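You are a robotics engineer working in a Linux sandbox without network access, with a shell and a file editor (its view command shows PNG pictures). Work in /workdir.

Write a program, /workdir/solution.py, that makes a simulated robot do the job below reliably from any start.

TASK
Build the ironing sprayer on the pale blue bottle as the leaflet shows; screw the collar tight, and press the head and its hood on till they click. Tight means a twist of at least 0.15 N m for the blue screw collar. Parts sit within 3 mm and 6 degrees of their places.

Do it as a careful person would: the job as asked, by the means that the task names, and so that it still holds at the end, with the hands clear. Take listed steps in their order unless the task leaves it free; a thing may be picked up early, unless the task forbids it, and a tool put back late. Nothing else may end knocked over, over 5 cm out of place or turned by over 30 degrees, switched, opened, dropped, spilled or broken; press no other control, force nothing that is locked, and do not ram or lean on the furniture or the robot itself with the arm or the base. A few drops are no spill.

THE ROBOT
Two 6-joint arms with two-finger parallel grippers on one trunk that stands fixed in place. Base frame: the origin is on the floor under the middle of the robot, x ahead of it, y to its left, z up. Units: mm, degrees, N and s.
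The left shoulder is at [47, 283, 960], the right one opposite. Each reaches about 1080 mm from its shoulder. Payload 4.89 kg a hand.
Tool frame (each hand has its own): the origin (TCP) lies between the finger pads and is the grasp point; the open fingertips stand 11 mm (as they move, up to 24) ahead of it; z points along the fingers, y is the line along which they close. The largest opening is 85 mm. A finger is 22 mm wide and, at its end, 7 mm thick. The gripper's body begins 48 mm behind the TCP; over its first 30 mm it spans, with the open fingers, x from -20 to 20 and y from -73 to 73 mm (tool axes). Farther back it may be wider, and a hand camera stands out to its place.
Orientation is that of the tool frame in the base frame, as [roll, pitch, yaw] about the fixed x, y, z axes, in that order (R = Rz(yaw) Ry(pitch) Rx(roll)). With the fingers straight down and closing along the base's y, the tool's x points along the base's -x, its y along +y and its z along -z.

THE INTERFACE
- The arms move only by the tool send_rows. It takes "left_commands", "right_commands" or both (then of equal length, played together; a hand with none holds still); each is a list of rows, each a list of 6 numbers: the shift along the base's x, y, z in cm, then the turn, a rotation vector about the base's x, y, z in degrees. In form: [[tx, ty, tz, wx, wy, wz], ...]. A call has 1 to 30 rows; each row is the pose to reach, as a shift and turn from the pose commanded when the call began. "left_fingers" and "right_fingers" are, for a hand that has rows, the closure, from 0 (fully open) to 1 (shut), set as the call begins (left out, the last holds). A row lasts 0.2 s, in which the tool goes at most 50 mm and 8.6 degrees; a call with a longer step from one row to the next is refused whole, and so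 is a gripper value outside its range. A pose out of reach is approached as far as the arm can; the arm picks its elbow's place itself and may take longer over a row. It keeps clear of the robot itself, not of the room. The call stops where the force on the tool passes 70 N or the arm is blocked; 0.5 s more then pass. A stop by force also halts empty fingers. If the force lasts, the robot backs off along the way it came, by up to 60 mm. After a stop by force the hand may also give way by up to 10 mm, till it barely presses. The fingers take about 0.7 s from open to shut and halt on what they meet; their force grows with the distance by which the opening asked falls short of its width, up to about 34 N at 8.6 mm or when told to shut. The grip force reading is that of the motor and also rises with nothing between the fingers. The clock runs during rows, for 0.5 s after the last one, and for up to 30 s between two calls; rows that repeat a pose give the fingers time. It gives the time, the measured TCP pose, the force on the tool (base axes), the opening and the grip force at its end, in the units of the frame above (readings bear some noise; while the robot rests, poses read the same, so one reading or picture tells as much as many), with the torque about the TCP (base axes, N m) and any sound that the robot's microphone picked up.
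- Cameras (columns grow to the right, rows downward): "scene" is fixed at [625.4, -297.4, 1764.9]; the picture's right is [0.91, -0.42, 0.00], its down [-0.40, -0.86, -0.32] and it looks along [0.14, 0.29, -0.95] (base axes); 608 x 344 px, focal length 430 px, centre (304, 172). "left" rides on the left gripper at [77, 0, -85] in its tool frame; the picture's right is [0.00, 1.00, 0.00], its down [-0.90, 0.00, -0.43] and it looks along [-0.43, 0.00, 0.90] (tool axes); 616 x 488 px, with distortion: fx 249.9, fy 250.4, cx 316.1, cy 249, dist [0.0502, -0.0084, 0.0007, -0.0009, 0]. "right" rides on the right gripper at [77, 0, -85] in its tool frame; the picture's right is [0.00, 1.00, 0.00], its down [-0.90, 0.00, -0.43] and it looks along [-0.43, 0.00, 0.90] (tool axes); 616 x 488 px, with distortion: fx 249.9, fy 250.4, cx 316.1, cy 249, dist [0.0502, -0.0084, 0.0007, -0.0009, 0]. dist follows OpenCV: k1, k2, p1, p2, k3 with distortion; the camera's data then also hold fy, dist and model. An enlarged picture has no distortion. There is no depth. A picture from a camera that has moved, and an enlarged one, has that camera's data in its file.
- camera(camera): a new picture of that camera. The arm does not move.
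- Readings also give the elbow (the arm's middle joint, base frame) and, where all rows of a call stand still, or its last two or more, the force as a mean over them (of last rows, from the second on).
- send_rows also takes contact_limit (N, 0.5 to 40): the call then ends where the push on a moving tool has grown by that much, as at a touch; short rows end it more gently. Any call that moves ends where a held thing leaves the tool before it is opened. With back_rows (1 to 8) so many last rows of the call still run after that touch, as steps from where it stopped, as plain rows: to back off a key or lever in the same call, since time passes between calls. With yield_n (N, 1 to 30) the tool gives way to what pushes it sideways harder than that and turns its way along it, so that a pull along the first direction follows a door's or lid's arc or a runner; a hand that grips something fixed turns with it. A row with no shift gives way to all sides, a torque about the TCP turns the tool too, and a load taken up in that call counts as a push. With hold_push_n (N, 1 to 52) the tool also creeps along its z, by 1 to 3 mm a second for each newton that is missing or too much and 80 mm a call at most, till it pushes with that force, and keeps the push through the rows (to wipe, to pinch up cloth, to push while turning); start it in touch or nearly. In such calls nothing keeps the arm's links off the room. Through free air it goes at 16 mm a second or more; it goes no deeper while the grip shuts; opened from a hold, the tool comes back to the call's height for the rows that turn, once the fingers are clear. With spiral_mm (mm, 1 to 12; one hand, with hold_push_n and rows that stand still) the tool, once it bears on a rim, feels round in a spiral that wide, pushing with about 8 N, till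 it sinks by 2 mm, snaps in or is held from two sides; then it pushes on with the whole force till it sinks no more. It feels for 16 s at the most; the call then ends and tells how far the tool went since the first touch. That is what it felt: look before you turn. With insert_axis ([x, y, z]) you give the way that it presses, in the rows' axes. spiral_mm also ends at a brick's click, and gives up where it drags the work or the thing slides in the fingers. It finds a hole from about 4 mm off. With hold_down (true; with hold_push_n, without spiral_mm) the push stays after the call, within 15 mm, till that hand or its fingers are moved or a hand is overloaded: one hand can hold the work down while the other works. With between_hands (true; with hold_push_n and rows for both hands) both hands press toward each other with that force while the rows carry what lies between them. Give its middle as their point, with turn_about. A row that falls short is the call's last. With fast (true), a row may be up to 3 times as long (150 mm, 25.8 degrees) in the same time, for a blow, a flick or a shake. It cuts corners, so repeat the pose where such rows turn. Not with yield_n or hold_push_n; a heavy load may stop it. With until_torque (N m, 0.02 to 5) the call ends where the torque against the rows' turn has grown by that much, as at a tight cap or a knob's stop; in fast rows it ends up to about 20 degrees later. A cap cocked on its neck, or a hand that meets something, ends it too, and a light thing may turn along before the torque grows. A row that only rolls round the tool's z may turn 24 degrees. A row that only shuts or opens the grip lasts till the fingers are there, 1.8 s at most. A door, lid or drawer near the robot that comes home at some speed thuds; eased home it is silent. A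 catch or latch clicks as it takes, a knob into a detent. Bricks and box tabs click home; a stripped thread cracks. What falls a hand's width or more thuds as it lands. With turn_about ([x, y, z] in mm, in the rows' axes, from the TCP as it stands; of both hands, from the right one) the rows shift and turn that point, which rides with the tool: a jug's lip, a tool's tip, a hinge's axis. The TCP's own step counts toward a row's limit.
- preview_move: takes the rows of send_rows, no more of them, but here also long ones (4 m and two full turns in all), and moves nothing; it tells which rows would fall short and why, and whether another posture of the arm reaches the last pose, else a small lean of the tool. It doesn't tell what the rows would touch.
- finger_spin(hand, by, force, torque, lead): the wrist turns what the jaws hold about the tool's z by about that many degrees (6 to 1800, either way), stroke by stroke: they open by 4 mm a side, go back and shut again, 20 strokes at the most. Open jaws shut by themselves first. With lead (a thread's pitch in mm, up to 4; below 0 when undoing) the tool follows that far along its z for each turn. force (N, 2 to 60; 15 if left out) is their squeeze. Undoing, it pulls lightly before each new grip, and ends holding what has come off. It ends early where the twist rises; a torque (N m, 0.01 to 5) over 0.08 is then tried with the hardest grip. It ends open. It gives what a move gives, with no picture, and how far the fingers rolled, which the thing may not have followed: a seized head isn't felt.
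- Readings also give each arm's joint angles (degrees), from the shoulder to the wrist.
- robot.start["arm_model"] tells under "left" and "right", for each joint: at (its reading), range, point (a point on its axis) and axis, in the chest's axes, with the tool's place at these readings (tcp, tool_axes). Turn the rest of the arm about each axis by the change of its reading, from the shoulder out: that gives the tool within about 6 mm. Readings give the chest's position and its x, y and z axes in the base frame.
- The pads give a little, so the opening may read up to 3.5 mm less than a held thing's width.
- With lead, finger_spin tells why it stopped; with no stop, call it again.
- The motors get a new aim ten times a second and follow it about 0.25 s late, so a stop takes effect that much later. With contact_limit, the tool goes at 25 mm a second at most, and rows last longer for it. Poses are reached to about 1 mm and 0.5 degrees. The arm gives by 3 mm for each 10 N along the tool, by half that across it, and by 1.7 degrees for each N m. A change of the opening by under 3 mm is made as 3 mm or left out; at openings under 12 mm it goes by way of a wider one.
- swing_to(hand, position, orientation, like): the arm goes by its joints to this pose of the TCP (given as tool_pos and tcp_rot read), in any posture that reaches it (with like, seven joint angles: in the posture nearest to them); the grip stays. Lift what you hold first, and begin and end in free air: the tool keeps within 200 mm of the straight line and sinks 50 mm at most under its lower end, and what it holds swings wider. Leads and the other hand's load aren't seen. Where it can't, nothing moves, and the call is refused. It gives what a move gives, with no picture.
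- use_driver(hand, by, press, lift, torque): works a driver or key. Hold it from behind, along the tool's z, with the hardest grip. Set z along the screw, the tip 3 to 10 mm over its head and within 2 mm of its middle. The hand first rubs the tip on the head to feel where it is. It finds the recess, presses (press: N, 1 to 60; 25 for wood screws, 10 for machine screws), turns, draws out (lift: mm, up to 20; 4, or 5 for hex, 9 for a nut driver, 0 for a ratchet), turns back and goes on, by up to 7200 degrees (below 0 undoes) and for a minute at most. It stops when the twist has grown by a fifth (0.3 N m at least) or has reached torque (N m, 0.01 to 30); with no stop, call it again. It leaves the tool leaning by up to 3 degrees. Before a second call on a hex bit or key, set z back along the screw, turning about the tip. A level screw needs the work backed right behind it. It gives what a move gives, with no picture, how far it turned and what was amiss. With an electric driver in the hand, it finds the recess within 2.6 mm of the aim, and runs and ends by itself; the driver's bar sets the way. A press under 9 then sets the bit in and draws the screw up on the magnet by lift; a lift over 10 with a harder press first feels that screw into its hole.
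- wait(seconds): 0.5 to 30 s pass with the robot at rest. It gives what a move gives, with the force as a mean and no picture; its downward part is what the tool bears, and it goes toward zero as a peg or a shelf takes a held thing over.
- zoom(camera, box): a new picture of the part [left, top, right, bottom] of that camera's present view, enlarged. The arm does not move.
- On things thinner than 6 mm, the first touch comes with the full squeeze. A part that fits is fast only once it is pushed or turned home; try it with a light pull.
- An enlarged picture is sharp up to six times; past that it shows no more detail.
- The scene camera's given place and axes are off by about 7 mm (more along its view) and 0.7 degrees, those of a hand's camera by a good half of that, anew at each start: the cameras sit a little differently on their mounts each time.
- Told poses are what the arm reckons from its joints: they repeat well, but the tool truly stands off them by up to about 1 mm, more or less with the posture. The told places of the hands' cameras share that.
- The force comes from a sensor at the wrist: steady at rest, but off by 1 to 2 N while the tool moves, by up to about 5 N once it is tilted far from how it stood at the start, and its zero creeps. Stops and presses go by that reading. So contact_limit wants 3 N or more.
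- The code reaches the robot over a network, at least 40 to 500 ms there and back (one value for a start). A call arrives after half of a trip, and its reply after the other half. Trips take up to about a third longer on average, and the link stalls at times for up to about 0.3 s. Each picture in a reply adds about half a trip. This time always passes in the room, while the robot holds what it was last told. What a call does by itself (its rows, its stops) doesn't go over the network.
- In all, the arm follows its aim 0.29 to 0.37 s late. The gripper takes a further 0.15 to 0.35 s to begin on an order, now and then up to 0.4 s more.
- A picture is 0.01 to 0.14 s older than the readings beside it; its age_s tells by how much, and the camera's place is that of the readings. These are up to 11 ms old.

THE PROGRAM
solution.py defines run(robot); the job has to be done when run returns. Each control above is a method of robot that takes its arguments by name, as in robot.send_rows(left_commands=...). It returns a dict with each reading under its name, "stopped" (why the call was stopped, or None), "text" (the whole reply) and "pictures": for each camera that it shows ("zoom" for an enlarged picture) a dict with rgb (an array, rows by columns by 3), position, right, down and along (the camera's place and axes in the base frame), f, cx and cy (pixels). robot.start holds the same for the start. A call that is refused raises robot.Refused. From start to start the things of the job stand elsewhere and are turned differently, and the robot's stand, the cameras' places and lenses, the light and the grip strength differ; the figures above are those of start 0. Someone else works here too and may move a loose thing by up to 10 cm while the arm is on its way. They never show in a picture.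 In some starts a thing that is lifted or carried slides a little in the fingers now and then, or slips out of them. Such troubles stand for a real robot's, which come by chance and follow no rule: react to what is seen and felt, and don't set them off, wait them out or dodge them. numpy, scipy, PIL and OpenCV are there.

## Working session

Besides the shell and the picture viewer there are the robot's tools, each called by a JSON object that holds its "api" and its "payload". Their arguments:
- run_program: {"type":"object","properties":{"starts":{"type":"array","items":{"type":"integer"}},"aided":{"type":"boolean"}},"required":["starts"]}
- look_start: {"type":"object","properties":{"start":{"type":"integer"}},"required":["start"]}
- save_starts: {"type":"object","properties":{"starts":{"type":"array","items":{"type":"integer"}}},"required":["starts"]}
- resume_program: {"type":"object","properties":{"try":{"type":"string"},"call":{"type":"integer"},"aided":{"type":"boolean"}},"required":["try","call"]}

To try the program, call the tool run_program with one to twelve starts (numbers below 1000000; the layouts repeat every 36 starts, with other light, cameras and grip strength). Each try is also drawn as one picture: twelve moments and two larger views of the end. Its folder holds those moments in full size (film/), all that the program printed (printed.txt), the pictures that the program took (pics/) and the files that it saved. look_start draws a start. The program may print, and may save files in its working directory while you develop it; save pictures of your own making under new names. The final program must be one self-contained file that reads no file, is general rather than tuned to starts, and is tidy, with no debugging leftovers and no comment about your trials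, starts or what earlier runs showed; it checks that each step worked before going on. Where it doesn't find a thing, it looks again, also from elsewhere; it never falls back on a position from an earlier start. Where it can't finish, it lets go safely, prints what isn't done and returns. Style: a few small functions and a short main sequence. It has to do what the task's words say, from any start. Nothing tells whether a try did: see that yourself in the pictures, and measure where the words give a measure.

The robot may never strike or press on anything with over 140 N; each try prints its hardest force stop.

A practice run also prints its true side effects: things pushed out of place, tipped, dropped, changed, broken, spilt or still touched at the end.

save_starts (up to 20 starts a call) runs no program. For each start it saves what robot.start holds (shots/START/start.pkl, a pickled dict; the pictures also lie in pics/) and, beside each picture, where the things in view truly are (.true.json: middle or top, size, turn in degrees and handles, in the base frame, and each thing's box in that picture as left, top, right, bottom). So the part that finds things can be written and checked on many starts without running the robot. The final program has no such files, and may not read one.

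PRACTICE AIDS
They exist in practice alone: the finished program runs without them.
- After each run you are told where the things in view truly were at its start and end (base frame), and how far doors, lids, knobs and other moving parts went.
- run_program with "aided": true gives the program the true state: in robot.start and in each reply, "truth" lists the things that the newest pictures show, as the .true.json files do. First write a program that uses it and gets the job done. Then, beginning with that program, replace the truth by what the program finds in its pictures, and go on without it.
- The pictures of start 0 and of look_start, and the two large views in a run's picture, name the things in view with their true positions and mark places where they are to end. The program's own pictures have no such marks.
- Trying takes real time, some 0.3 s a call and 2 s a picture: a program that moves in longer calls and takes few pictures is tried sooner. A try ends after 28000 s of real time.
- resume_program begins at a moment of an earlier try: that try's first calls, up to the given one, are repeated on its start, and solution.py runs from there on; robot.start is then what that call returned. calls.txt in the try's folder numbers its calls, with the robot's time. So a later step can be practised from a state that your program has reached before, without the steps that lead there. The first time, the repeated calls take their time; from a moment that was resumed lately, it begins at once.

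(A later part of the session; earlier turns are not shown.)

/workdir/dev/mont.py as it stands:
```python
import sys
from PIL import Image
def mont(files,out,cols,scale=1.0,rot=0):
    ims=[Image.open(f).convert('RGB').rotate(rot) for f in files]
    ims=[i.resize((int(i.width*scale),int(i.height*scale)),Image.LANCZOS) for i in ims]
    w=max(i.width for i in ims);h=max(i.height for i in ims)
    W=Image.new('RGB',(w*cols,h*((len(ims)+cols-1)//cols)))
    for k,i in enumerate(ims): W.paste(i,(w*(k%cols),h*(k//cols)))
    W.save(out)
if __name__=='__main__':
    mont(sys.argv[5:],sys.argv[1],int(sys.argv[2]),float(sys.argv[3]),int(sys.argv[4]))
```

View /workdir/runs/006_start0/film.png

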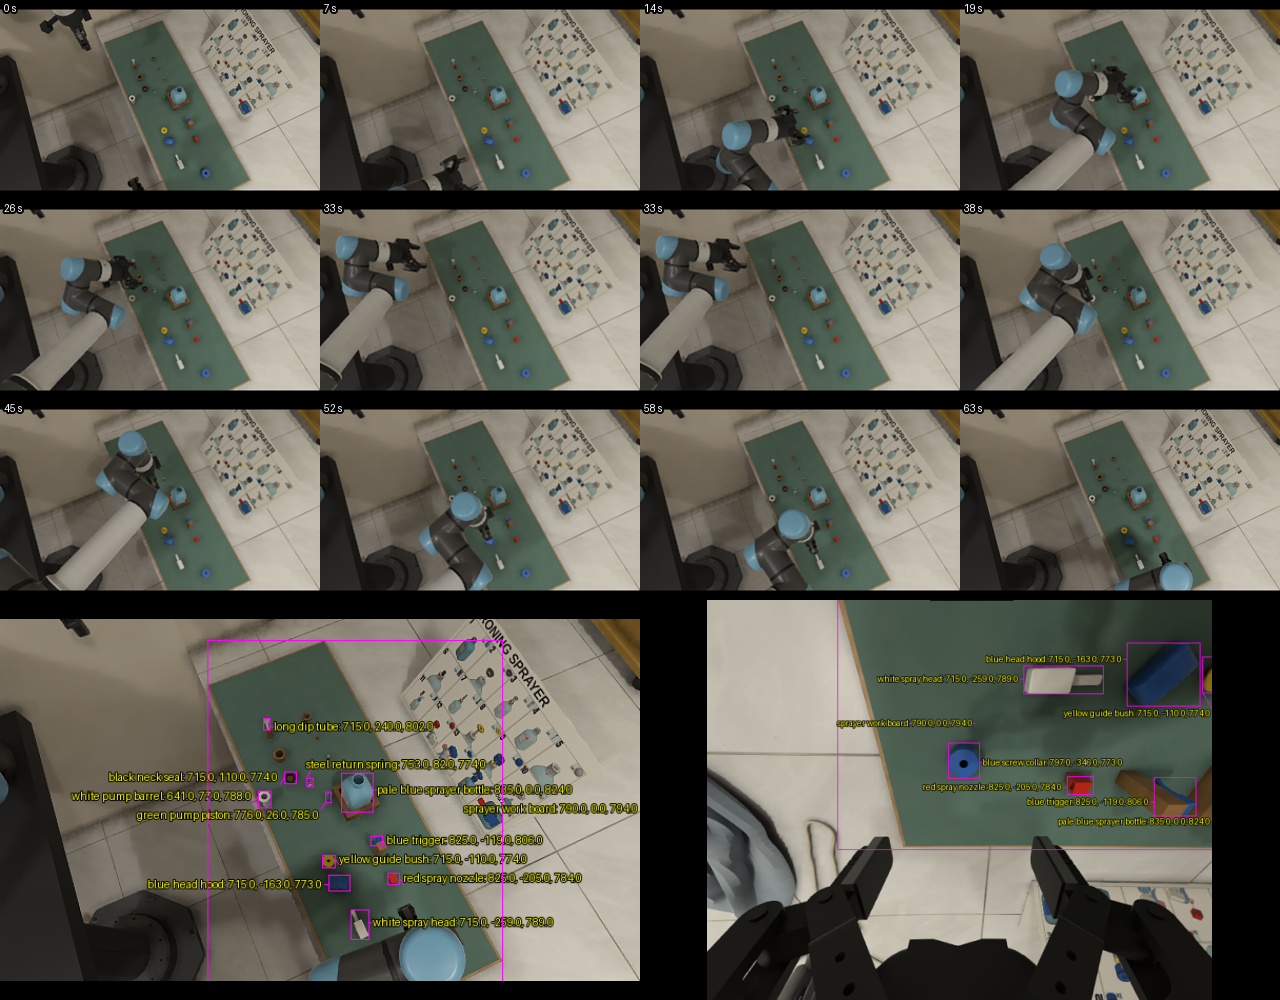

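```bash
cd /workdir; cat > dev/base.py <<'E'
import numpy as np, cv2, pickle, time
from PIL import Image
from scipy.spatial.transform import Rotation as Rot
np.set_printoptions(precision=2, suppress=True, linewidth=160)
DOWN = np.diag([-1.0, 1.0, -1.0])
def rot(axis, a): return Rot.from_euler(axis, a, degrees=True).as_matrix()
def attitude(yaw, lean): return rot('z', yaw) @ rot('y', lean) @ DOWN
def rotvec(R): return Rot.from_matrix(R).as_rotvec(degrees=True)
def turn(w): return Rot.from_rotvec(w, degrees=True).as_matrix()
CAM = np.array([77.,0,-85])
CAMR = np.array([[0,1,0],[-.9033,0,-.429],[-.429,0,.9033]]).T
class Arm:
    def __init__(s, robot, hand):
        s.robot, s.hand = robot, hand
        s.take(robot.start)
        s.yaw, s.lean = 0., 0.
        x = s.R[:,0]; 
        s.lean = np.degrees(np.arcsin(x[2])); s.yaw = np.degrees(np.arctan2(-x[1], -x[0]))
    def take(s, r):
        s.r = r
        s.p = np.array(r[s.hand+'_tool_pos']); s.R = Rot.from_euler('xyz', r[s.hand+'_tcp_rot'], degrees=True).as_matrix()
        s.F = np.array(r[s.hand+'_force']); s.T = np.array(r[s.hand+'_torque']); s.w = r[s.hand+'_grip_width']
        return r
    def rows(s, rows, fingers=None, **kw):
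        a = {s.hand+'_commands': [[float(x) for x in r] for r in rows]}
        if fingers is not None: a[s.hand+'_fingers'] = float(fingers)
        r = s.take(s.robot.send_rows(**a, **kw))
        if r['stopped']: print('STOP', r['stopped'])
        return r
    def go(s, p=None, yaw=None, lean=None, step=40, fingers=None, hold=1, **kw):
        p = s.p if p is None else np.array(p, float)
        yaw = s.yaw if yaw is None else yaw; lean = s.lean if lean is None else lean
        d = p - s.p
        n = max(1, int(np.ceil(max(np.linalg.norm(d)/step, np.hypot(yaw-s.yaw, lean-s.lean)/8))))
        if n > 20:
            s.go(s.p + d/2, (yaw+s.yaw)/2, (lean+s.lean)/2, step, fingers, 0, **kw)
            return s.go(p, yaw, lean, step, fingers, hold, **kw)
        rows = [[*(d*k/n/10), *rotvec(attitude(s.yaw+(yaw-s.yaw)*k/n, s.lean+(lean-s.lean)*k/n) @ s.R.T)] for k in range(1, n+1)]
        s.yaw, s.lean = yaw, lean
        return s.rows(rows + [rows[-1]]*hold, fingers, **kw)
    def grip(s, c, n=1):
        return s.rows([[0]*6]*n, c)
    def zoom(s, box, name=None):
        pic = s.robot.zoom(camera=s.hand, box=[float(b) for b in box])['pictures']['zoom']
        return s.keep(pic, name)
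    def keep(s, pic, name):
        pic = dict(pic, tool=(s.p, s.R), width=s.w, hand=s.hand)
        if name:
            Image.fromarray(pic['rgb']).save(name+'.png'); pickle.dump(pic, open(name+'.pkl','wb'))
        return pic
    def cam(s, name=None):
        return s.keep(s.robot.camera(camera=s.hand)['pictures'][s.hand], name)
    def shot(s, P, name, mag=6):
        q = CAMR.T @ (s.R.T @ (np.array(P, float) - s.p) - CAM)
        u, v = 316.1 + 249.9*q[0]/q[2], 249 + 250.4*q[1]/q[2]
        w, h = 308/mag, 244/mag
        return s.zoom([u-w, v-h, u+w, v+h], name)
    def view(s, P, yaw, lean, dist, up=0, **kw):
        a = np.radians(-25.4 + up)
        return s.go(np.array(P, float) - attitude(yaw, lean) @ (CAM + dist*np.array([np.sin(a), 0, np.cos(a)])), yaw, lean, **kw)
def project(pic, P):
    d = np.asarray(P, float) - pic['position']
    z = d @ pic['along']
    return np.stack([pic['cx'] + pic['f']*(d @ pic['right'])/z, pic['cy'] + pic.get('fy', pic['f'])*(d @ pic['down'])/z], -1)
E
cat dev/base.py > solution.py; cat >> solution.py <<'E'
def run(robot):
    t0=time.time()
    r=Arm(robot,'right'); l=Arm(robot,'left')
    P=np.array([720,60,930.])
    l.go([600,200,1050],yaw=140,lean=0)
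    l.go(P,yaw=150,lean=35,hold=0)
    print(l.r['text'])
    for k in range(3):
        l.take(robot.wait(seconds=0.5)); print(l.p, l.r['left_tcp_rot'], l.F, l.T)
    for d in [[.3,0,0],[.3,0,0],[-.3,0,0],[0,.3,0],[0,-.3,0],[0,0,-.3],[5,0,0],[-5,0,0],[0,0,-20],[0,0,20]]:
        p0=l.p; l.rows([[*(np.array(d)/10),0,0,0]]); a=l.p-p0; l.take(robot.wait(seconds=0.5)); print(d,a,l.p-p0,l.F)
    l.cam('open')
    G=lambda y: l.p+l.R@[0,y,12]
    l.shot(G(42),'f_open_a'); l.shot(G(-42),'f_open_b')
    r.view(l.p-l.R[:,2]*70, 60,-55,380,up=15)
    r.shot(l.p-l.R[:,2]*70,'side_open',2)
    for c in [.2,.4,.5,.6,.7,.8,.9,.95,1]:
        l.grip(c); print(c,l.w,l.r['left_grasp_force'],l.r['t'])
        if c in (.6,.8,1): l.shot(G(0),f'f_{c}',4); 
        if c==.6: l.cam('c6')
    r.shot(l.p-l.R[:,2]*70,'side_shut',2)
    r.shot(l.p,'side_tip',6)
    for c in [.9,.8,.7,.6,.4,0]:
        l.grip(c); print(c,l.w,l.r['left_grasp_force'],l.r['t'])
    r.go([551,-334,1062],0,0)
    N=[835,0,887]
    for i,(yaw,lean,dist,up) in enumerate([(140,35,170,-10),(140,35,260,-10),(140,35,200,15),(100,20,180,0),(60,0,180,0),(0,-20,180,0),(0,-50,200,15),(-60,-20,200,0)]):
        l.view(N,yaw,lean,dist,up,hold=3); l.shot(N,f'neck{i}',5)
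    print(time.time()-t0)
E
```

```text
(no output)
```

{"api": "run_program", "payload": {"starts": [0]}}

```text
start 0: the program ran to its end; ended at 86 s after 68 calls; force stops 0; side effects: none; picture: runs/007_start0/film.png
truly, at the start (base frame, mm): black neck seal middle [715.0, 110.0, 774.0], turned -90.0 degrees; white pump barrel middle [641.0, 77.0, 788.0], turned 15.0 degrees; long dip tube middle [715.0, 240.0, 802.0], turned -90.0 degrees; steel valve ball middle [820.0, 120.0, 782.0], turned -90.0 degrees; steel return spring middle [753.0, 82.0, 774.0], turned 171.0 degrees; green pump piston middle [776.0, 26.0, 785.0], turned 33.0 degrees; yellow guide bush middle [715.0, -110.0, 774.0], turned -90.0 degrees; blue trigger middle [825.0, -119.0, 806.0], turned -90.0 degrees; red spray nozzle middle [825.0, -205.0, 784.0], turned -90.0 degrees; blue screw collar middle [797.0, -346.0, 773.0], turned 172.0 degrees; white spray head middle [715.0, -259.0, 789.0], turned -90.0 degrees; blue head hood middle [715.0, -163.0, 773.0], turned -37.0 degrees
truly, at the end (base frame, mm): black neck seal middle [715.0, 110.0, 774.0], turned -90.0 degrees; white pump barrel middle [641.0, 77.0, 788.0], turned 15.0 degrees; long dip tube middle [715.0, 240.0, 802.0], turned -90.0 degrees; steel valve ball middle [820.0, 120.0, 782.0], turned -90.0 degrees; steel return spring middle [753.0, 82.0, 774.0], turned 171.0 degrees; green pump piston middle [776.0, 26.0, 785.0], turned 33.0 degrees; yellow guide bush middle [715.0, -110.0, 774.0], turned -90.0 degrees; blue trigger middle [825.0, -119.0, 806.0], turned -90.0 degrees; red spray nozzle middle [825.0, -205.0, 784.0], turned -90.0 degrees; blue screw collar middle [797.0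, -346.0, 773.0], turned 172.0 degrees; white spray head middle [715.0, -259.0, 789.0], turned -90.0 degrees; blue head hood middle [715.0, -163.0, 773.0], turned -37.0 degrees; pale blue sprayer bottle middle [835.0, 0.0, 824.0], turned -90.0 degrees; sprayer work board middle [790.0, 0.0, 794.0], turned -90.0 degrees; sprayer leaflet middle [1160.0, 0.0, 883.0], turned -90.0 degrees
truly, parts that move: top left built-in cupboard drawer slides from 0 (shut) to 353 (open) mm: 0 at the start, 0 to 0 on the way, 0 at the end
t: 6.6
left_tool_pos: [720.0, 59.9, 929.2]
left_tcp_rot: [179.9, -34.7, -29.8]
left_force: [-0.1, 1.7, -0.6]
left_torque: [-0.22, -0.04, -0.14]
left_grip_width: 85.3
left_grasp_force: 0.1
left_joint angles: [15.7, 30.7, 0.0, 99.6, 164.1, 81.9, 168.4]
left_elbow: [266.9, 355.0, 1326.1]
right_tool_pos: [551.3, -334.6, 1062.4]
right_tcp_rot: [-180.0, -0.1, 179.9]
right_force: [0.2, -0.3, -0.1]
right_torque: [0.03, 0.03, -0.01]
right_grip_width: 85.3
right_grasp_force: 0.1
right_joint angles: [-5.7, -0.4, 0.0, 102.3, 101.8, 90.0, -5.6]
right_elbow: [57.9, -413.2, 1385.1]
left joints allow a turn about the tool's z of: [340.0, 0.0]
chest position: [0.2, -0.2, 960.1]
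chest axes: [[1.0, 0.0, -0.0002], [0.0, 1.0, 0.0001], [0.0002, -0.0001, 1.0]]
[719.6  59.6 929.5] [179.9, -35.0, -29.9] [-0.4  1.8 -0.5] [-0.22 -0.04 -0.14]
[719.6  59.6 929.5] [-180.0, -35.0, -29.9] [-0.7  1.9 -0.4] [-0.24 -0.08 -0.13]
[719.6  59.6 929.5] [-180.0, -35.0, -29.9] [-0.7  1.7 -0.5] [-0.22 -0.08 -0.13]
[0.3, 0, 0] [ 1.1  0.3 -0.1] [0.9 0.2 0.1] [-0.3  1.5 -0.7]
[0.3, 0, 0] [ 0.   0.  -0.1] [ 0.   0.  -0.1] [-0.4  1.4 -0.9]
[-0.3, 0, 0] [0. 0. 0.] [0. 0. 0.] [-0.4  1.3 -0.9]
[0, 0.3, 0] [0. 0. 0.] [0. 0. 0.] [-0.5  1.8 -0.9]
[0, -0.3, 0] [0. 0. 0.] [0. 0. 0.] [-0.5  1.5 -0.6]
[0, 0, -0.3] [0. 0. 0.] [0. 0. 0.] [-0.3  1.5 -0.9]
[5, 0, 0] [ 5.   0.1 -0.2] [ 5.1 -0.1 -0.2] [-0.3  1.6 -0.9]
[-5, 0, 0] [-4.9  0.4  0.2] [-4.9  0.5  0.1] [ 0.   1.4 -0.7]
[0, 0, -20] [  0.2  -0.2 -19.7] [  0.2  -0.2 -19.6] [-0.3  1.3 -0.5]
[0, 0, 20] [-0.4  0.1 19.6] [-0.4  0.1 19.6] [ 0.1  1.6 -1. ]
0.2 68.4 0.1 37.9
0.4 51.3 0.1 39.4
0.5 42.3 0.1 40.6
0.6 34.5 0.0 41.8
0.7 25.2 0.1 44.0
0.8 17.1 0.0 45.4
0.9 8.7 0.1 47.3
0.95 4.1 0.0 49.1
1 0.0 27.2 50.3
0.9 8.1 0.1 52.9
0.8 16.8 0.1 54.5
0.7 26.1 0.0 55.9
0.6 33.9 0.1 57.4
0.4 50.8 0.1 58.8
0 84.7 0.1 60.2
53.88616752624512
```

```bash
cd /workdir/runs/007_start0; python3 ../../dev/mont.py ../../pics/m1.png 4 0.75 0 open.png c6.png f_open_a.png f_open_b.png f_0.6.png f_0.8.png f_1.png side_open.png side_shut.png side_tip.png neck0.png neck6.png
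```

```text
(no output)
```

View /workdir/pics/m1.png

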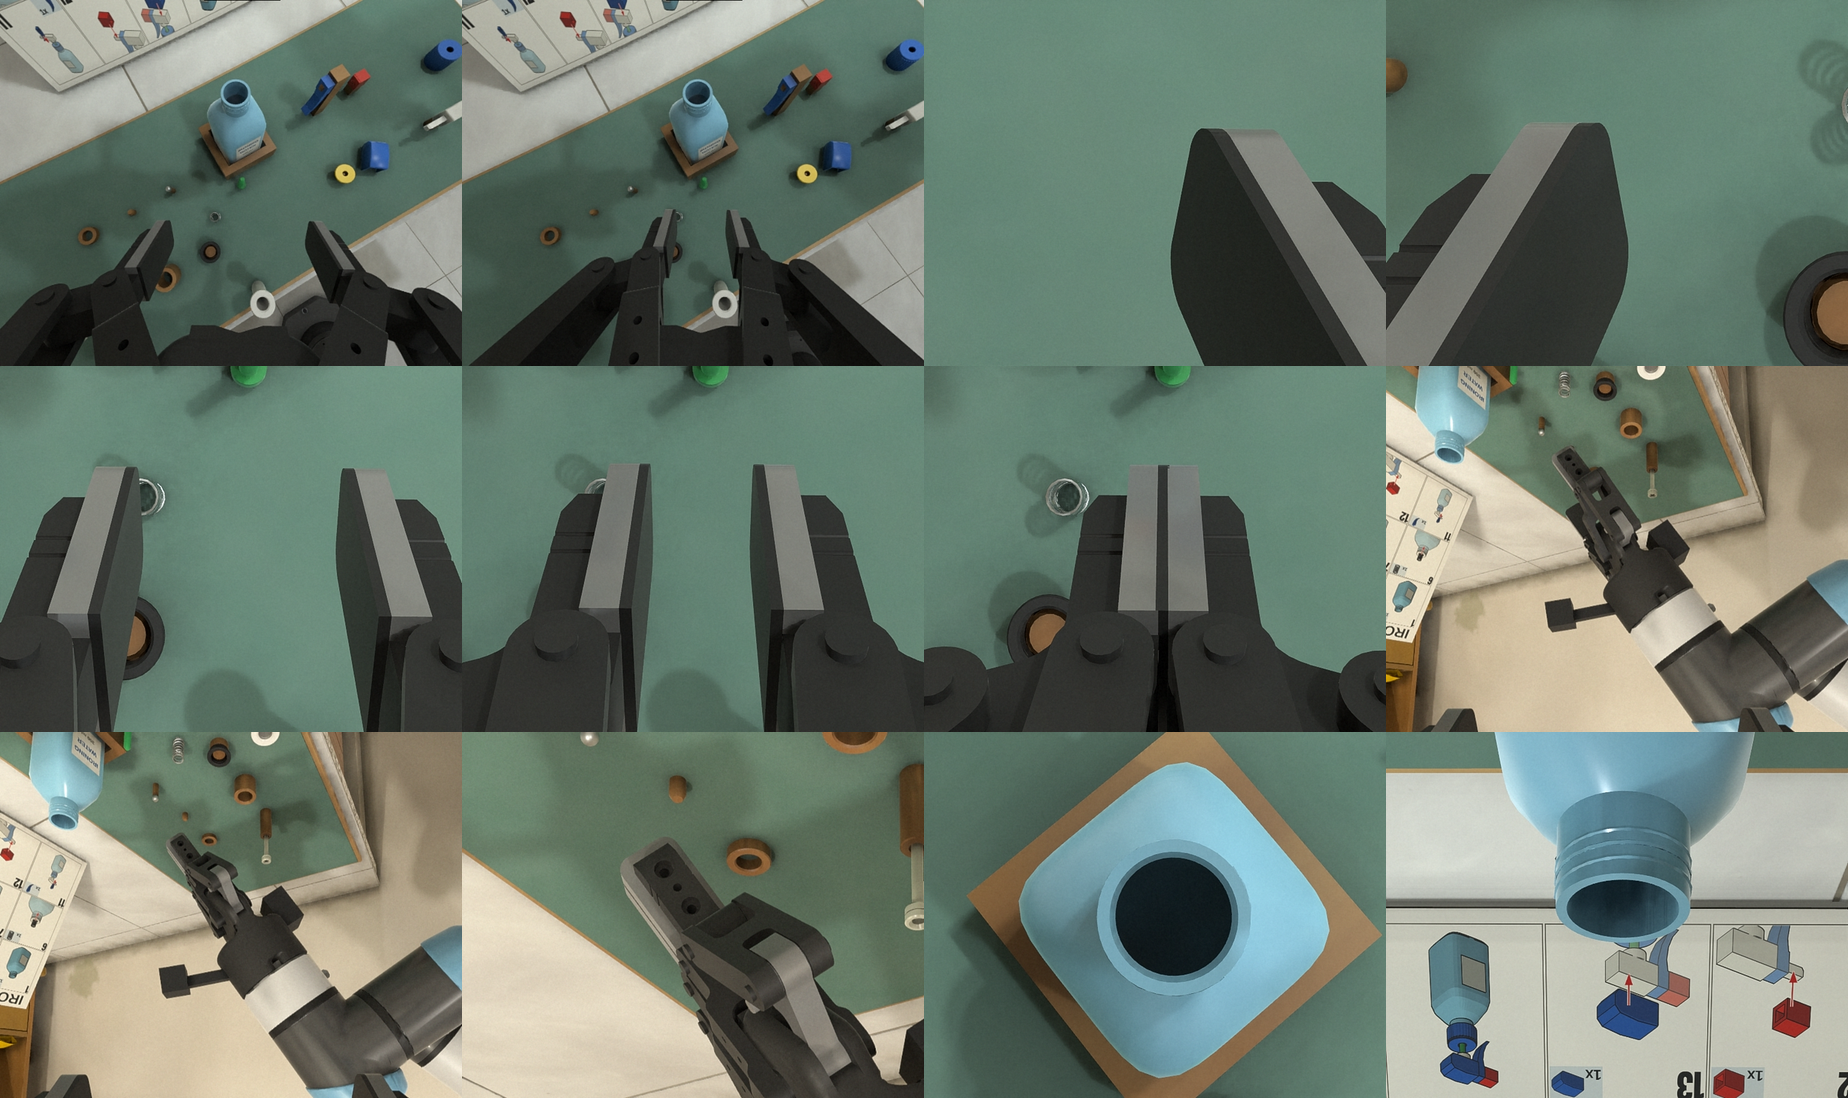

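```bash
cd /workdir; cat > dev/t1.py <<'E'
import sys; sys.path.insert(0,'dev')
from base import *
from scipy.optimize import least_squares
from scipy.ndimage import map_coordinates
pics=[pickle.load(open(f'runs/007_start0/neck{i}.pkl','rb')) for i in range(8)]
def corr(pic,d):
    C=np.array([pic['right'],pic['down'],pic['along']]).T
    C2=C@turn(d[3:])
    return dict(pic,position=pic['position']+C@d[:3],right=C2[:,0],down=C2[:,1],along=C2[:,2])
a=np.linspace(0,2*np.pi,90,endpoint=False); U=np.c_[np.cos(a),np.sin(a),0*a]; Tn=np.c_[-np.sin(a),np.cos(a),0*a]
def uvn(pic,P,T):
    uv=project(pic,P); t=project(pic,P+.01*T)-uv; t/=np.linalg.norm(t,axis=1)[:,None]
    return uv,np.c_[t[:,1],-t[:,0]]
def search(img,uv,n,reach):
    s=np.arange(-reach,reach+.01,.5)
    q=uv[:,None]+s[None,:,None]*n[:,None]
    pr=np.stack([map_coordinates(img[...,c],[q[...,1]-.5,q[...,0]-.5],order=1,mode='nearest') for c in range(3)],-1)
    g=np.linalg.norm(pr[:,2:]-pr[:,:-2],axis=-1); k=np.clip(g.argmax(1),1,g.shape[1]-2); i=np.arange(len(uv))
    y0,y1,y2=g[i,k-1],g[i,k],g[i,k+1]
    return s[1:-1][k]+.25*np.clip((y0-y2)/(y0-2*y1+y2-1e-9),-1,1), y1
obs=[]
for pic in pics:
    img=cv2.GaussianBlur(np.log(pic['rgb']+20.).astype(np.float32),(0,0),1.2)
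    print(pic['f'],pic['cx'],pic['cy'],pic['rgb'].shape, pic['position'], pic['tool'][0]+pic['tool'][1]@CAM)
    gx=cv2.Sobel(img,cv2.CV_32F,1,0); gy=cv2.Sobel(img,cv2.CV_32F,0,1)
    P=np.r_[U*11,U*14]+[835,0,887]; T=np.r_[Tn,Tn]
    uv,n=uvn(pic,P,T); best=(0,)
    for dx in range(-70,71,2):
        for dy in range(-70,71,2):
            q=np.clip((uv+[dx,dy]).astype(int),0,[615,487]); 
            s=np.minimum(np.linalg.norm(gx[q[:,1],q[:,0]]*n[:,:1]+gy[q[:,1],q[:,0]]*n[:,1:],axis=1),.3).mean()
            if s>best[0]: best=(s,dx,dy)
    uv=uv+best[1:]
    o,g=search(img,uv,n,5); obs.append(uv+o[:,None]*n)
    im=pic['rgb'].copy()
    for p in obs[-1]: cv2.circle(im,(int(p[0]),int(p[1])),1,(255,0,0),-1)
    Image.fromarray(im).save(f'pics/n{len(obs)}.png')
def res(x,each=None):
    out=[]
    for k,(pic,ob) in enumerate(zip(pics,obs)):
        pc=corr(pic,x[:6]); P=np.r_[U*x[9],U*x[10]]+x[6:9]+(0 if each is None else each[3*k:3*k+3])
        uv,n=uvn(pc,P,np.r_[Tn,Tn]); out.append(((ob-uv)*n).sum(1))
    return np.concatenate(out)
r=least_squares(res,[0]*6+[835,0,887,11,14],loss='cauchy',f_scale=.5); print(r.x,np.median(abs(r.fun)))
r2=least_squares(lambda e:res(r.x,e),np.zeros(24),loss='cauchy',f_scale=.5); print(r2.x.reshape(-1,3),np.median(abs(r2.fun)))
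E
python3 dev/t1.py; python3 dev/mont.py pics/m1.png 4 0.6 0 pics/n?.png
```

```text
1253.3 310.6 23.2 (488, 616, 3) [ 835.1   -0.4 1056.1] [ 835.41   -1.21 1056.92]
1253.3 307.1 21.2 (488, 616, 3) [ 836.2   -1.  1146.2] [ 836.41   -1.51 1147.12]
1254.1 307.7 580.0 (488, 616, 3) [ 771.    54.1 1068.2] [ 771.26   53.21 1068.94]
1253.3 308.3 243.3 (488, 616, 3) [ 838.3  -15.1 1065.2] [ 838.64  -15.96 1065.86]
1253.3 308.7 246.3 (488, 616, 3) [ 796.4  -66.4 1049.4] [ 796.51  -67.45 1049.83]
1253.3 306.7 241.3 (488, 616, 3) [ 707.1    1.5 1012.7] [ 706.97    0.85 1013.21]
1253.3 304.8 578.2 (488, 616, 3) [661.3   1.  985.1] [661.3    0.25 985.55]
1252.5 309.7 241.3 (488, 616, 3) [ 763.3  123.2 1027.7] [ 763.49  123.16 1028.37]
[ -0.18  -0.75  -0.83   0.07  -0.67  -0.13 834.07  -0.62 885.32  11.52  13.81] 0.38548766848042576
[[ 0.19  0.04  0.24]
 [ 0.06 -0.06 -1.08]
 [ 0.02  0.01 -0.05]
 [ 0.   -0.04  0.14]
 [-0.12  0.06  0.25]
 [-0.03  0.02  0.03]
 [ 0.14  0.01 -0.12]
 [-0.05 -0.01  0.14]] 0.16435302170031105
```

View /workdir/pics/m1.png

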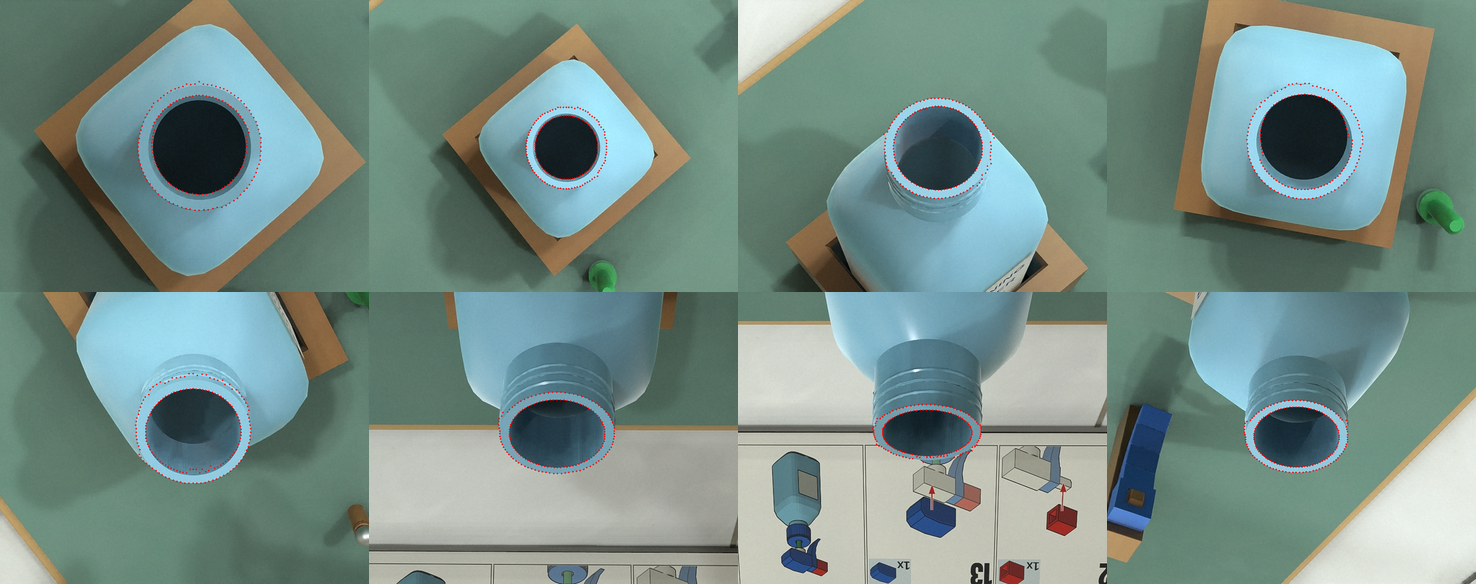

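```bash
cd /workdir; cat dev/base.py > solution.py; cat >> solution.py <<'E'
def run(robot):
    l=Arm(robot,'left')
    N=[835,0,887]
    l.go([600,200,1050],yaw=140,lean=0)
    l.view(N,140,35,170,-10,hold=3)
    steps=[[0,0,0],[.3,0,0],[.3,0,0],[.3,0,0],[.3,0,0],[-.3,0,0],[-.3,0,0],[-.3,0,0],[-.3,0,0],[0,.3,0],[0,.3,0],[0,.3,0],[0,-.6,0],[0,-.6,0],[1,0,0],[-1,0,0],[0,1,0],[0,-1,0],[0,0,10],[0,0,-10],[0,0,-10],[5,5,0],[-5,-5,0],[0,0,0]]
    for i,d in enumerate(steps):
        l.rows([[*(np.array(d)/10),0,0,0]]*3)
        l.shot(N,f'st{i}',4)
    for i in range(4):
        d=np.array([.3*(i+1) - .3*i,0,0])
        l.rows([[0,0,1,0,0,0],[*(d/10+[0,0,1]),0,0,0],[*(d/10+[0,0,.5]),0,0,0],[*(d/10),0,0,0],[*(d/10),0,0,0]]); steps.append(d)
        l.shot(N,f'st{len(steps)-1}',4)
    pickle.dump(steps,open('steps.pkl','wb'))
E
cat > dev/t2.py <<'E'
import sys; sys.argv+=[]
exec(open('dev/t1.py').read().split('obs=[]')[0])
D=sys.argv[1]
steps=pickle.load(open(D+'/steps.pkl','rb')); c=np.zeros(3); first=None
for i,d in enumerate(steps):
    pic=pickle.load(open(f'{D}/st{i}.pkl','rb')); c=c+d
    img=cv2.GaussianBlur(np.log(pic['rgb']+20.).astype(np.float32),(0,0),1.2)
    pc=corr(pic,np.array([-0.18,-0.75,-0.83,0.07,-0.67,-0.13])); x=np.array([834.07,-.62,885.32])
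    for reach in (5,3,2):
        T=np.r_[Tn]; P=np.r_[U*13.8]
        uv,n=uvn(pc,P+x,T); o,g=search(img,uv,n,reach); ob=uv+o[:,None]*n
        x=least_squares(lambda x:((ob-project(pc,P+x))*n).sum(1),x,loss='cauchy',f_scale=.5).x
    row=np.array([pic['tool'][0],pic['position'],pic['position']-x])
    if first is None: first=row
    print(np.array(d,float),'cmd',c,'tool',(row-first)[0],'cam',(row-first)[1],'vis',(row-first)[2])
E
```

```text
(no output)
```

{"api": "run_program", "payload": {"starts": [0]}}

```text
start 0: the program ran to its end; ended at 60 s after 58 calls; force stops 0; side effects: none; picture: runs/008_start0/film.png
truly, at the start (base frame, mm): black neck seal middle [715.0, 110.0, 774.0], turned -90.0 degrees; white pump barrel middle [641.0, 77.0, 788.0], turned 15.0 degrees; long dip tube middle [715.0, 240.0, 802.0], turned -90.0 degrees; steel valve ball middle [820.0, 120.0, 782.0], turned -90.0 degrees; steel return spring middle [753.0, 82.0, 774.0], turned 171.0 degrees; green pump piston middle [776.0, 26.0, 785.0], turned 33.0 degrees; yellow guide bush middle [715.0, -110.0, 774.0], turned -90.0 degrees; blue trigger middle [825.0, -119.0, 806.0], turned -90.0 degrees; red spray nozzle middle [825.0, -205.0, 784.0], turned -90.0 degrees; blue screw collar middle [797.0, -346.0, 773.0], turned 172.0 degrees; white spray head middle [715.0, -259.0, 789.0], turned -90.0 degrees; blue head hood middle [715.0, -163.0, 773.0], turned -37.0 degrees
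truly, at the end (base frame, mm): black neck seal middle [715.0, 110.0, 774.0], turned -90.0 degrees; white pump barrel middle [641.0, 77.0, 788.0], turned 15.0 degrees; long dip tube middle [715.0, 240.0, 802.0], turned -90.0 degrees; steel valve ball middle [820.0, 120.0, 782.0], turned -90.0 degrees; steel return spring middle [753.0, 82.0, 774.0], turned 171.0 degrees; green pump piston middle [776.0, 26.0, 785.0], turned 33.0 degrees; yellow guide bush middle [715.0, -110.0, 774.0], turned -90.0 degrees; blue trigger middle [825.0, -119.0, 806.0], turned -90.0 degrees; red spray nozzle middle [825.0, -205.0, 784.0], turned -90.0 degrees; blue screw collar middle [797.0, -346.0, 773.0], turned 172.0 degrees; white spray head middle [715.0, -259.0, 789.0], turned -90.0 degrees; blue head hood middle [715.0, -163.0, 773.0], turned -37.0 degrees; pale blue sprayer bottle middle [835.0, 0.0, 824.0], turned -90.0 degrees; sprayer work board middle [790.0, 0.0, 794.0], turned -90.0 degrees; sprayer leaflet middle [1160.0, 0.0, 883.0], turned -90.0 degrees
```

```bash
cd /workdir; python3 dev/t2.py runs/008_start0
```

```text
[0. 0. 0.] cmd [0. 0. 0.] tool [0. 0. 0.] cam [0. 0. 0.] vis [0. 0. 0.]
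[0.3 0.  0. ] cmd [0.3 0.  0. ] tool [ 1.  -0.5  0.2] cam [ 1.1 -0.6 -0.1] vis [ 0.85 -0.38 -0.05]
[0.3 0.  0. ] cmd [0.6 0.  0. ] tool [ 1.  -0.5  0.2] cam [ 1.1 -0.6 -0.1] vis [ 0.84 -0.38 -0.03]
[0.3 0.  0. ] cmd [0.9 0.  0. ] tool [ 1.  -0.5  0.2] cam [ 1.1 -0.6 -0.1] vis [ 0.86 -0.38 -0.01]
[0.3 0.  0. ] cmd [1.2 0.  0. ] tool [ 1.8 -0.2  0.1] cam [ 2.  -0.5  0.1] vis [ 1.69 -0.16  0.28]
[-0.3  0.   0. ] cmd [0.9 0.  0. ] tool [ 1.8 -0.2  0.1] cam [ 2.  -0.4  0.1] vis [ 1.74 -0.11  0.12]
[-0.3  0.   0. ] cmd [0.6 0.  0. ] tool [ 1.8 -0.2  0.1] cam [ 2.  -0.4  0.1] vis [ 1.74 -0.11  0.12]
[-0.3  0.   0. ] cmd [0.3 0.  0. ] tool [1.  0.2 0.3] cam [1.  0.  0.2] vis [0.89 0.26 0.21]
[-0.3  0.   0. ] cmd [-0.  0.  0.] tool [1.  0.1 0.2] cam [1.  0.  0.2] vis [0.9  0.26 0.21]
[0.  0.3 0. ] cmd [-0.   0.3  0. ] tool [1.  0.2 0.2] cam [1.  0.  0.2] vis [0.88 0.25 0.38]
[0.  0.3 0. ] cmd [-0.   0.6  0. ] tool [1.  0.2 0.2] cam [1.  0.  0.2] vis [0.89 0.26 0.25]
[0.  0.3 0. ] cmd [-0.   0.9  0. ] tool [1.  0.1 0.2] cam [1.  0.  0.2] vis [0.9  0.26 0.19]
[ 0.  -0.6  0. ] cmd [-0.   0.3  0. ] tool [1.  0.1 0.2] cam [1.  0.  0.2] vis [0.9  0.25 0.16]
[ 0.  -0.6  0. ] cmd [-0.  -0.3  0. ] tool [ 0.5 -0.8  0. ] cam [ 0.6 -0.8  0. ] vis [ 0.46 -0.64  0.1 ]
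[1. 0. 0.] cmd [ 1.  -0.3  0. ] tool [ 1.9 -0.1  0.1] cam [ 2.  -0.2  0.2] vis [ 1.8  -0.13  0.28]
[-1.  0.  0.] cmd [-0.  -0.3  0. ] tool [ 0.5 -0.6  0.2] cam [ 0.7 -0.7 -0.1] vis [ 0.44 -0.68  0.21]
[0. 1. 0.] cmd [-0.   0.7  0. ] tool [1.  0.3 0. ] cam [0.9 0.2 0.1] vis [0.86 0.32 0.38]
[ 0. -1.  0.] cmd [-0.  -0.3  0. ] tool [ 0.9 -0.4 -0.1] cam [ 0.5 -0.8  0. ] vis [ 0.43 -0.64  0.07]
[ 0.  0. 10.] cmd [-0.  -0.3 10. ] tool [ 0.6 -0.8 10. ] cam [ 1.  -0.8  9.9] vis [ 0.57 -0.63  9.99]
[  0.   0. -10.] cmd [-0.  -0.3  0. ] tool [ 0.7 -0.6 -0.3] cam [ 0.6 -0.6 -0.3] vis [ 0.48 -0.55 -0.05]
[  0.   0. -10.] cmd [ -0.   -0.3 -10. ] tool [ 0.7 -0.6 -9.9] cam [  0.6  -0.6 -10. ] vis [  0.48  -0.58 -10.  ]
[5. 5. 0.] cmd [  5.    4.7 -10. ] tool [ 5.9  4.  -9.7] cam [ 6.   4.1 -9.7] vis [ 5.82  4.3  -9.62]
[-5. -5.  0.] cmd [  0.   -0.3 -10. ] tool [ 0.7 -0.5 -9.8] cam [ 0.9 -0.5 -9.9] vis [  0.65  -0.44 -10.03]
[0. 0. 0.] cmd [  0.   -0.3 -10. ] tool [ 0.7 -0.5 -9.8] cam [ 0.9 -0.5 -9.9] vis [ 0.67 -0.42 -9.99]
[0.3 0.  0. ] cmd [  0.3  -0.3 -10. ] tool [ 0.6 -0.5 -9.5] cam [ 0.8 -0.4 -9.6] vis [ 0.52 -0.38 -9.73]
[0.3 0.  0. ] cmd [  0.6  -0.3 -10. ] tool [ 1.5 -0.8 -9.5] cam [ 1.4 -0.5 -9.7] vis [ 1.19 -0.63 -9.71]
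[0.3 0.  0. ] cmd [  0.9  -0.3 -10. ] tool [ 1.4 -0.7 -9.7] cam [ 1.3 -0.4 -9.9] vis [ 1.12 -0.57 -9.88]
[0.3 0.  0. ] cmd [  1.2  -0.3 -10. ] tool [ 2.1 -1.  -9.7] cam [ 2.2 -1.1 -9.5] vis [ 1.92 -0.91 -9.71]
```

```bash
cd /workdir; cat dev/base.py > solution.py; cat >> solution.py <<'E'
def run(robot):
    a=Arm(robot,'right'); l=Arm(robot,'left')
    T={'seal':[715,110,774],'barrel':[641,77,788],'tube':[715,240,810],'ball':[820,120,778],'spring':[753,82,774],'piston':[776,26,785],'bush':[715,-110,774],'trigger':[825,-119,806],'nozzle':[825,-205,784],'collar':[797,-346,773],'head':[715,-259,789],'hood':[715,-163,773],'neck':[835,0,880],'bottle':[835,0,825]}
    N=[835,0,887]
    l.go([600,200,1050],yaw=140,lean=0)
    for n in ['seal','barrel','tube','ball','spring','piston']:
        P=np.array(T[n],float)
        l.view(P,140,35,260,-10); l.shot(P,'t_'+n)
    l.go([600,200,1050],yaw=0,lean=0)
    for n in ['seal','barrel','tube','ball','spring','piston','neck','bottle']:
        P=np.array(T[n],float)
        l.view(P,0,-50,230 if n!='bottle' else 300,5); l.shot(P,'s_'+n,{'tube':5,'bottle':3.5}.get(n,6))
    l.go([600,200,1050],yaw=0,lean=0)
    l.go([560,300,1100],yaw=0,lean=0)
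    a.go([600,-200,1050],yaw=-140,lean=0)
    for i,(yaw,lean,dist,up) in enumerate([(-140,35,170,-10),(-140,35,260,-10),(-140,35,200,15),(-100,20,180,0),(-60,0,180,0),(0,-20,180,0),(0,-50,200,15),(60,-20,200,0)]):
        a.view(N,yaw,lean,dist,up,hold=3); a.shot(N,f'neck{i}',5)
    for n in ['bush','trigger','nozzle','collar','head','hood']:
        P=np.array(T[n],float)
        a.view(P,53 if n=='hood' else 0,-50,230,5); a.shot(P,'s_'+n)
    a.go([600,-200,1050],yaw=0,lean=0)
    for n in ['bush','trigger','nozzle','collar','head','hood']:
        P=np.array(T[n],float)
        a.view(P,0,20,230,-5); a.shot(P,'t_'+n)
    a.go([700,-200,1050],yaw=-60,lean=0)
    for n,y in [('trigger',-60),('nozzle',-60),('head',-70),('hood',-37)]:
        P=np.array(T[n],float)
        a.view(P,y,-35,260,5); a.shot(P,'f_'+n)
    a.go([700,-200,1050],yaw=60,lean=0)
    for n,y in [('nozzle',85),('hood',120)]:
        P=np.array(T[n],float)
        a.view(P,y,-40,240,5); a.shot(P,'b_'+n)
E
cat > dev/t3.py <<'E'
import sys; sys.path.insert(0,'dev')
from base import *
from scipy.ndimage import map_coordinates
def corr(pic,d):
    C=np.array([pic['right'],pic['down'],pic['along']]).T
    C2=C@turn(d[3:])
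    return dict(pic,position=pic['position']+C@d[:3],right=C2[:,0],down=C2[:,1],along=C2[:,2])
def rect(pic,O,ex,ey,xr,yr,s=12):
    "plane picture with a mm scale"
    xs=np.arange(xr[0],xr[1],1/s); ys=np.arange(yr[1],yr[0],-1/s)
    P=np.array(O)+xs[None,:,None]*np.array(ex)+ys[:,None,None]*np.array(ey)
    uv=project(pic,P)
    im=cv2.remap(pic['rgb'],(uv[...,0]-.5).astype('f4'),(uv[...,1]-.5).astype('f4'),cv2.INTER_CUBIC)
    im=(255*(im/255.)**.75).astype('u1'); g=im.copy()
    for x in range(int(np.ceil(xr[0]/5)*5),int(xr[1]),5):
        u=int((x-xr[0])*s); cv2.line(g,(u,0),(u,im.shape[0]),(255,0,255),1); cv2.putText(im,str(x),(u+2,12),0,.4,(0,0,0))
    for y in range(int(np.ceil(yr[0]/5)*5),int(yr[1]),5):
        v=int((yr[1]-y)*s); cv2.line(g,(0,v),(im.shape[1],v),(255,0,255),1); cv2.putText(im,str(y),(2,v-2),0,.4,(0,0,0))
    return cv2.addWeighted(im,.7,g,.3,0)
def hcat(ims):
    h=max(i.shape[0] for i in ims)
    return np.hstack([np.pad(i,((0,h-i.shape[0]),(0,4),(0,0))) for i in ims])
def vcat(ims):
    w=max(i.shape[1] for i in ims)
    return np.vstack([np.pad(i,((0,4),(0,w-i.shape[1]),(0,0))) for i in ims])
E
```

```text
(no output)
```

{"api": "run_program", "payload": {"starts": [0]}}

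```text
start 0: the program ran to its end; ended at 125 s after 88 calls; force stops 0; side effects: none; picture: runs/009_start0/film.png
truly, at the start (base frame, mm): black neck seal middle [715.0, 110.0, 774.0], turned -90.0 degrees; white pump barrel middle [641.0, 77.0, 788.0], turned 15.0 degrees; long dip tube middle [715.0, 240.0, 802.0], turned -90.0 degrees; steel valve ball middle [820.0, 120.0, 782.0], turned -90.0 degrees; steel return spring middle [753.0, 82.0, 774.0], turned 171.0 degrees; green pump piston middle [776.0, 26.0, 785.0], turned 33.0 degrees; yellow guide bush middle [715.0, -110.0, 774.0], turned -90.0 degrees; blue trigger middle [825.0, -119.0, 806.0], turned -90.0 degrees; red spray nozzle middle [825.0, -205.0, 784.0], turned -90.0 degrees; blue screw collar middle [797.0, -346.0, 773.0], turned 172.0 degrees; white spray head middle [715.0, -259.0, 789.0], turned -90.0 degrees; blue head hood middle [715.0, -163.0, 773.0], turned -37.0 degrees
truly, at the end (base frame, mm): black neck seal middle [715.0, 110.0, 774.0], turned -90.0 degrees; white pump barrel middle [641.0, 77.0, 788.0], turned 15.0 degrees; long dip tube middle [715.0, 240.0, 802.0], turned -90.0 degrees; steel return spring middle [753.0, 82.0, 774.0], turned 171.0 degrees; green pump piston middle [776.0, 26.0, 785.0], turned 33.0 degrees; yellow guide bush middle [715.0, -110.0, 774.0], turned -90.0 degrees; blue trigger middle [825.0, -119.0, 806.0], turned -90.0 degrees; red spray nozzle middle [825.0, -205.0, 784.0], turned -90.0 degrees; blue screw collar middle [797.0, -346.0, 773.0], turned 172.0 degrees; white spray head middle [715.0, -259.0, 789.0], turned -90.0 degrees; blue head hood middle [715.0, -163.0, 773.0], turned -37.0 degrees;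 pale blue sprayer bottle middle [835.0, 0.0, 824.0], turned -90.0 degrees; sprayer work board middle [790.0, 0.0, 794.0], turned -90.0 degrees
truly, parts that move: top left built-in cupboard drawer slides from 0 (shut) to 353 (open) mm: 0 at the start, 0 to 0 on the way, 0 at the end
```

```bash
cd /workdir; sed 's/007_start0/009_start0/' dev/t1.py > /tmp/t1.py; python3 /tmp/t1.py | tail -9
```

```text
[  2.5    1.32  -5.97   0.01   0.07  -0.04 834.32   0.08 886.5   11.5   13.88] 0.43551466229080654
[[ 0.   -0.05  0.1 ]
 [ 0.02 -0.04 -1.14]
 [-0.02 -0.    0.06]
 [ 0.    0.11  0.98]
 [-0.02 -0.04 -0.04]
 [ 0.32  0.06 -0.38]
 [ 0.53  0.09 -0.27]
 [ 0.18  0.07 -0.16]] 0.27775557496459025
```

```bash
cd /workdir; cat > dev/t4.py <<'E'
exec(open('dev/t3.py').read())
cal={'left':np.array([-0.18,-0.75,-0.83,0.07,-0.67,-0.13]),'right':np.array([2.5,1.32,-5.97,0.01,0.07,-0.04])}
off={'left':np.array([-.93,-.62,-1.2]),'right':np.array([-.68,.08,0])}
T={'seal':[715,110],'barrel':[641,77],'tube':[715,240],'ball':[820,120],'spring':[753,82],'piston':[776,26],'bush':[715,-110],'trigger':[825,-119],'nozzle':[825,-205],'collar':[797,-346],'head':[715,-259],'hood':[715,-163],'neck':[835,0],'bottle':[835,0]}
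def load(n):
    p=pickle.load(open(f'runs/009_start0/{n}.pkl','rb')); p=corr(p,cal[p['hand']]); p['position']=p['position']-off[p['hand']]; return p
def side(n,xr,zr,dx=0,s=12): return rect(load('s_'+n),[T[n][0]+dx,T[n][1],762],[0,-1,0],[0,0,1],xr,zr,s)
def top(n,z,r=17,s=12): return rect(load('t_'+n),[*T[n],762+z],[0,-1,0],[1,0,0],(-r,r),(-r,r),s)
if __name__=='__main__':
    Image.fromarray(hcat([side('barrel',(-17,17),(-6,60)),side('tube',(-10,10),(25,85)),side('piston',(-10,10),(-5,50)),vcat([side('spring',(-10,10),(-5,30)),side('ball',(-10,10),(0,28))]),vcat([side('seal',(-17,17),(-5,25)),side('bush',(-17,17),(-5,25))]),vcat([side('neck',(-18,18),(100,132)),side('collar',(-20,20),(-8,30))])])).save('pics/m1.png')
    Image.fromarray(vcat([hcat([top('barrel',52,15,14),top('tube',80,8,26),top('piston',8,8,26),top('spring',24,8,26)]),hcat([top('seal',17,15,14),top('bush',16,15,14),top('collar',21.5,19,11),top('ball',20,8,26)])])).save('pics/m2.png')
E
python3 dev/t4.py
```

```text
(no output)
```

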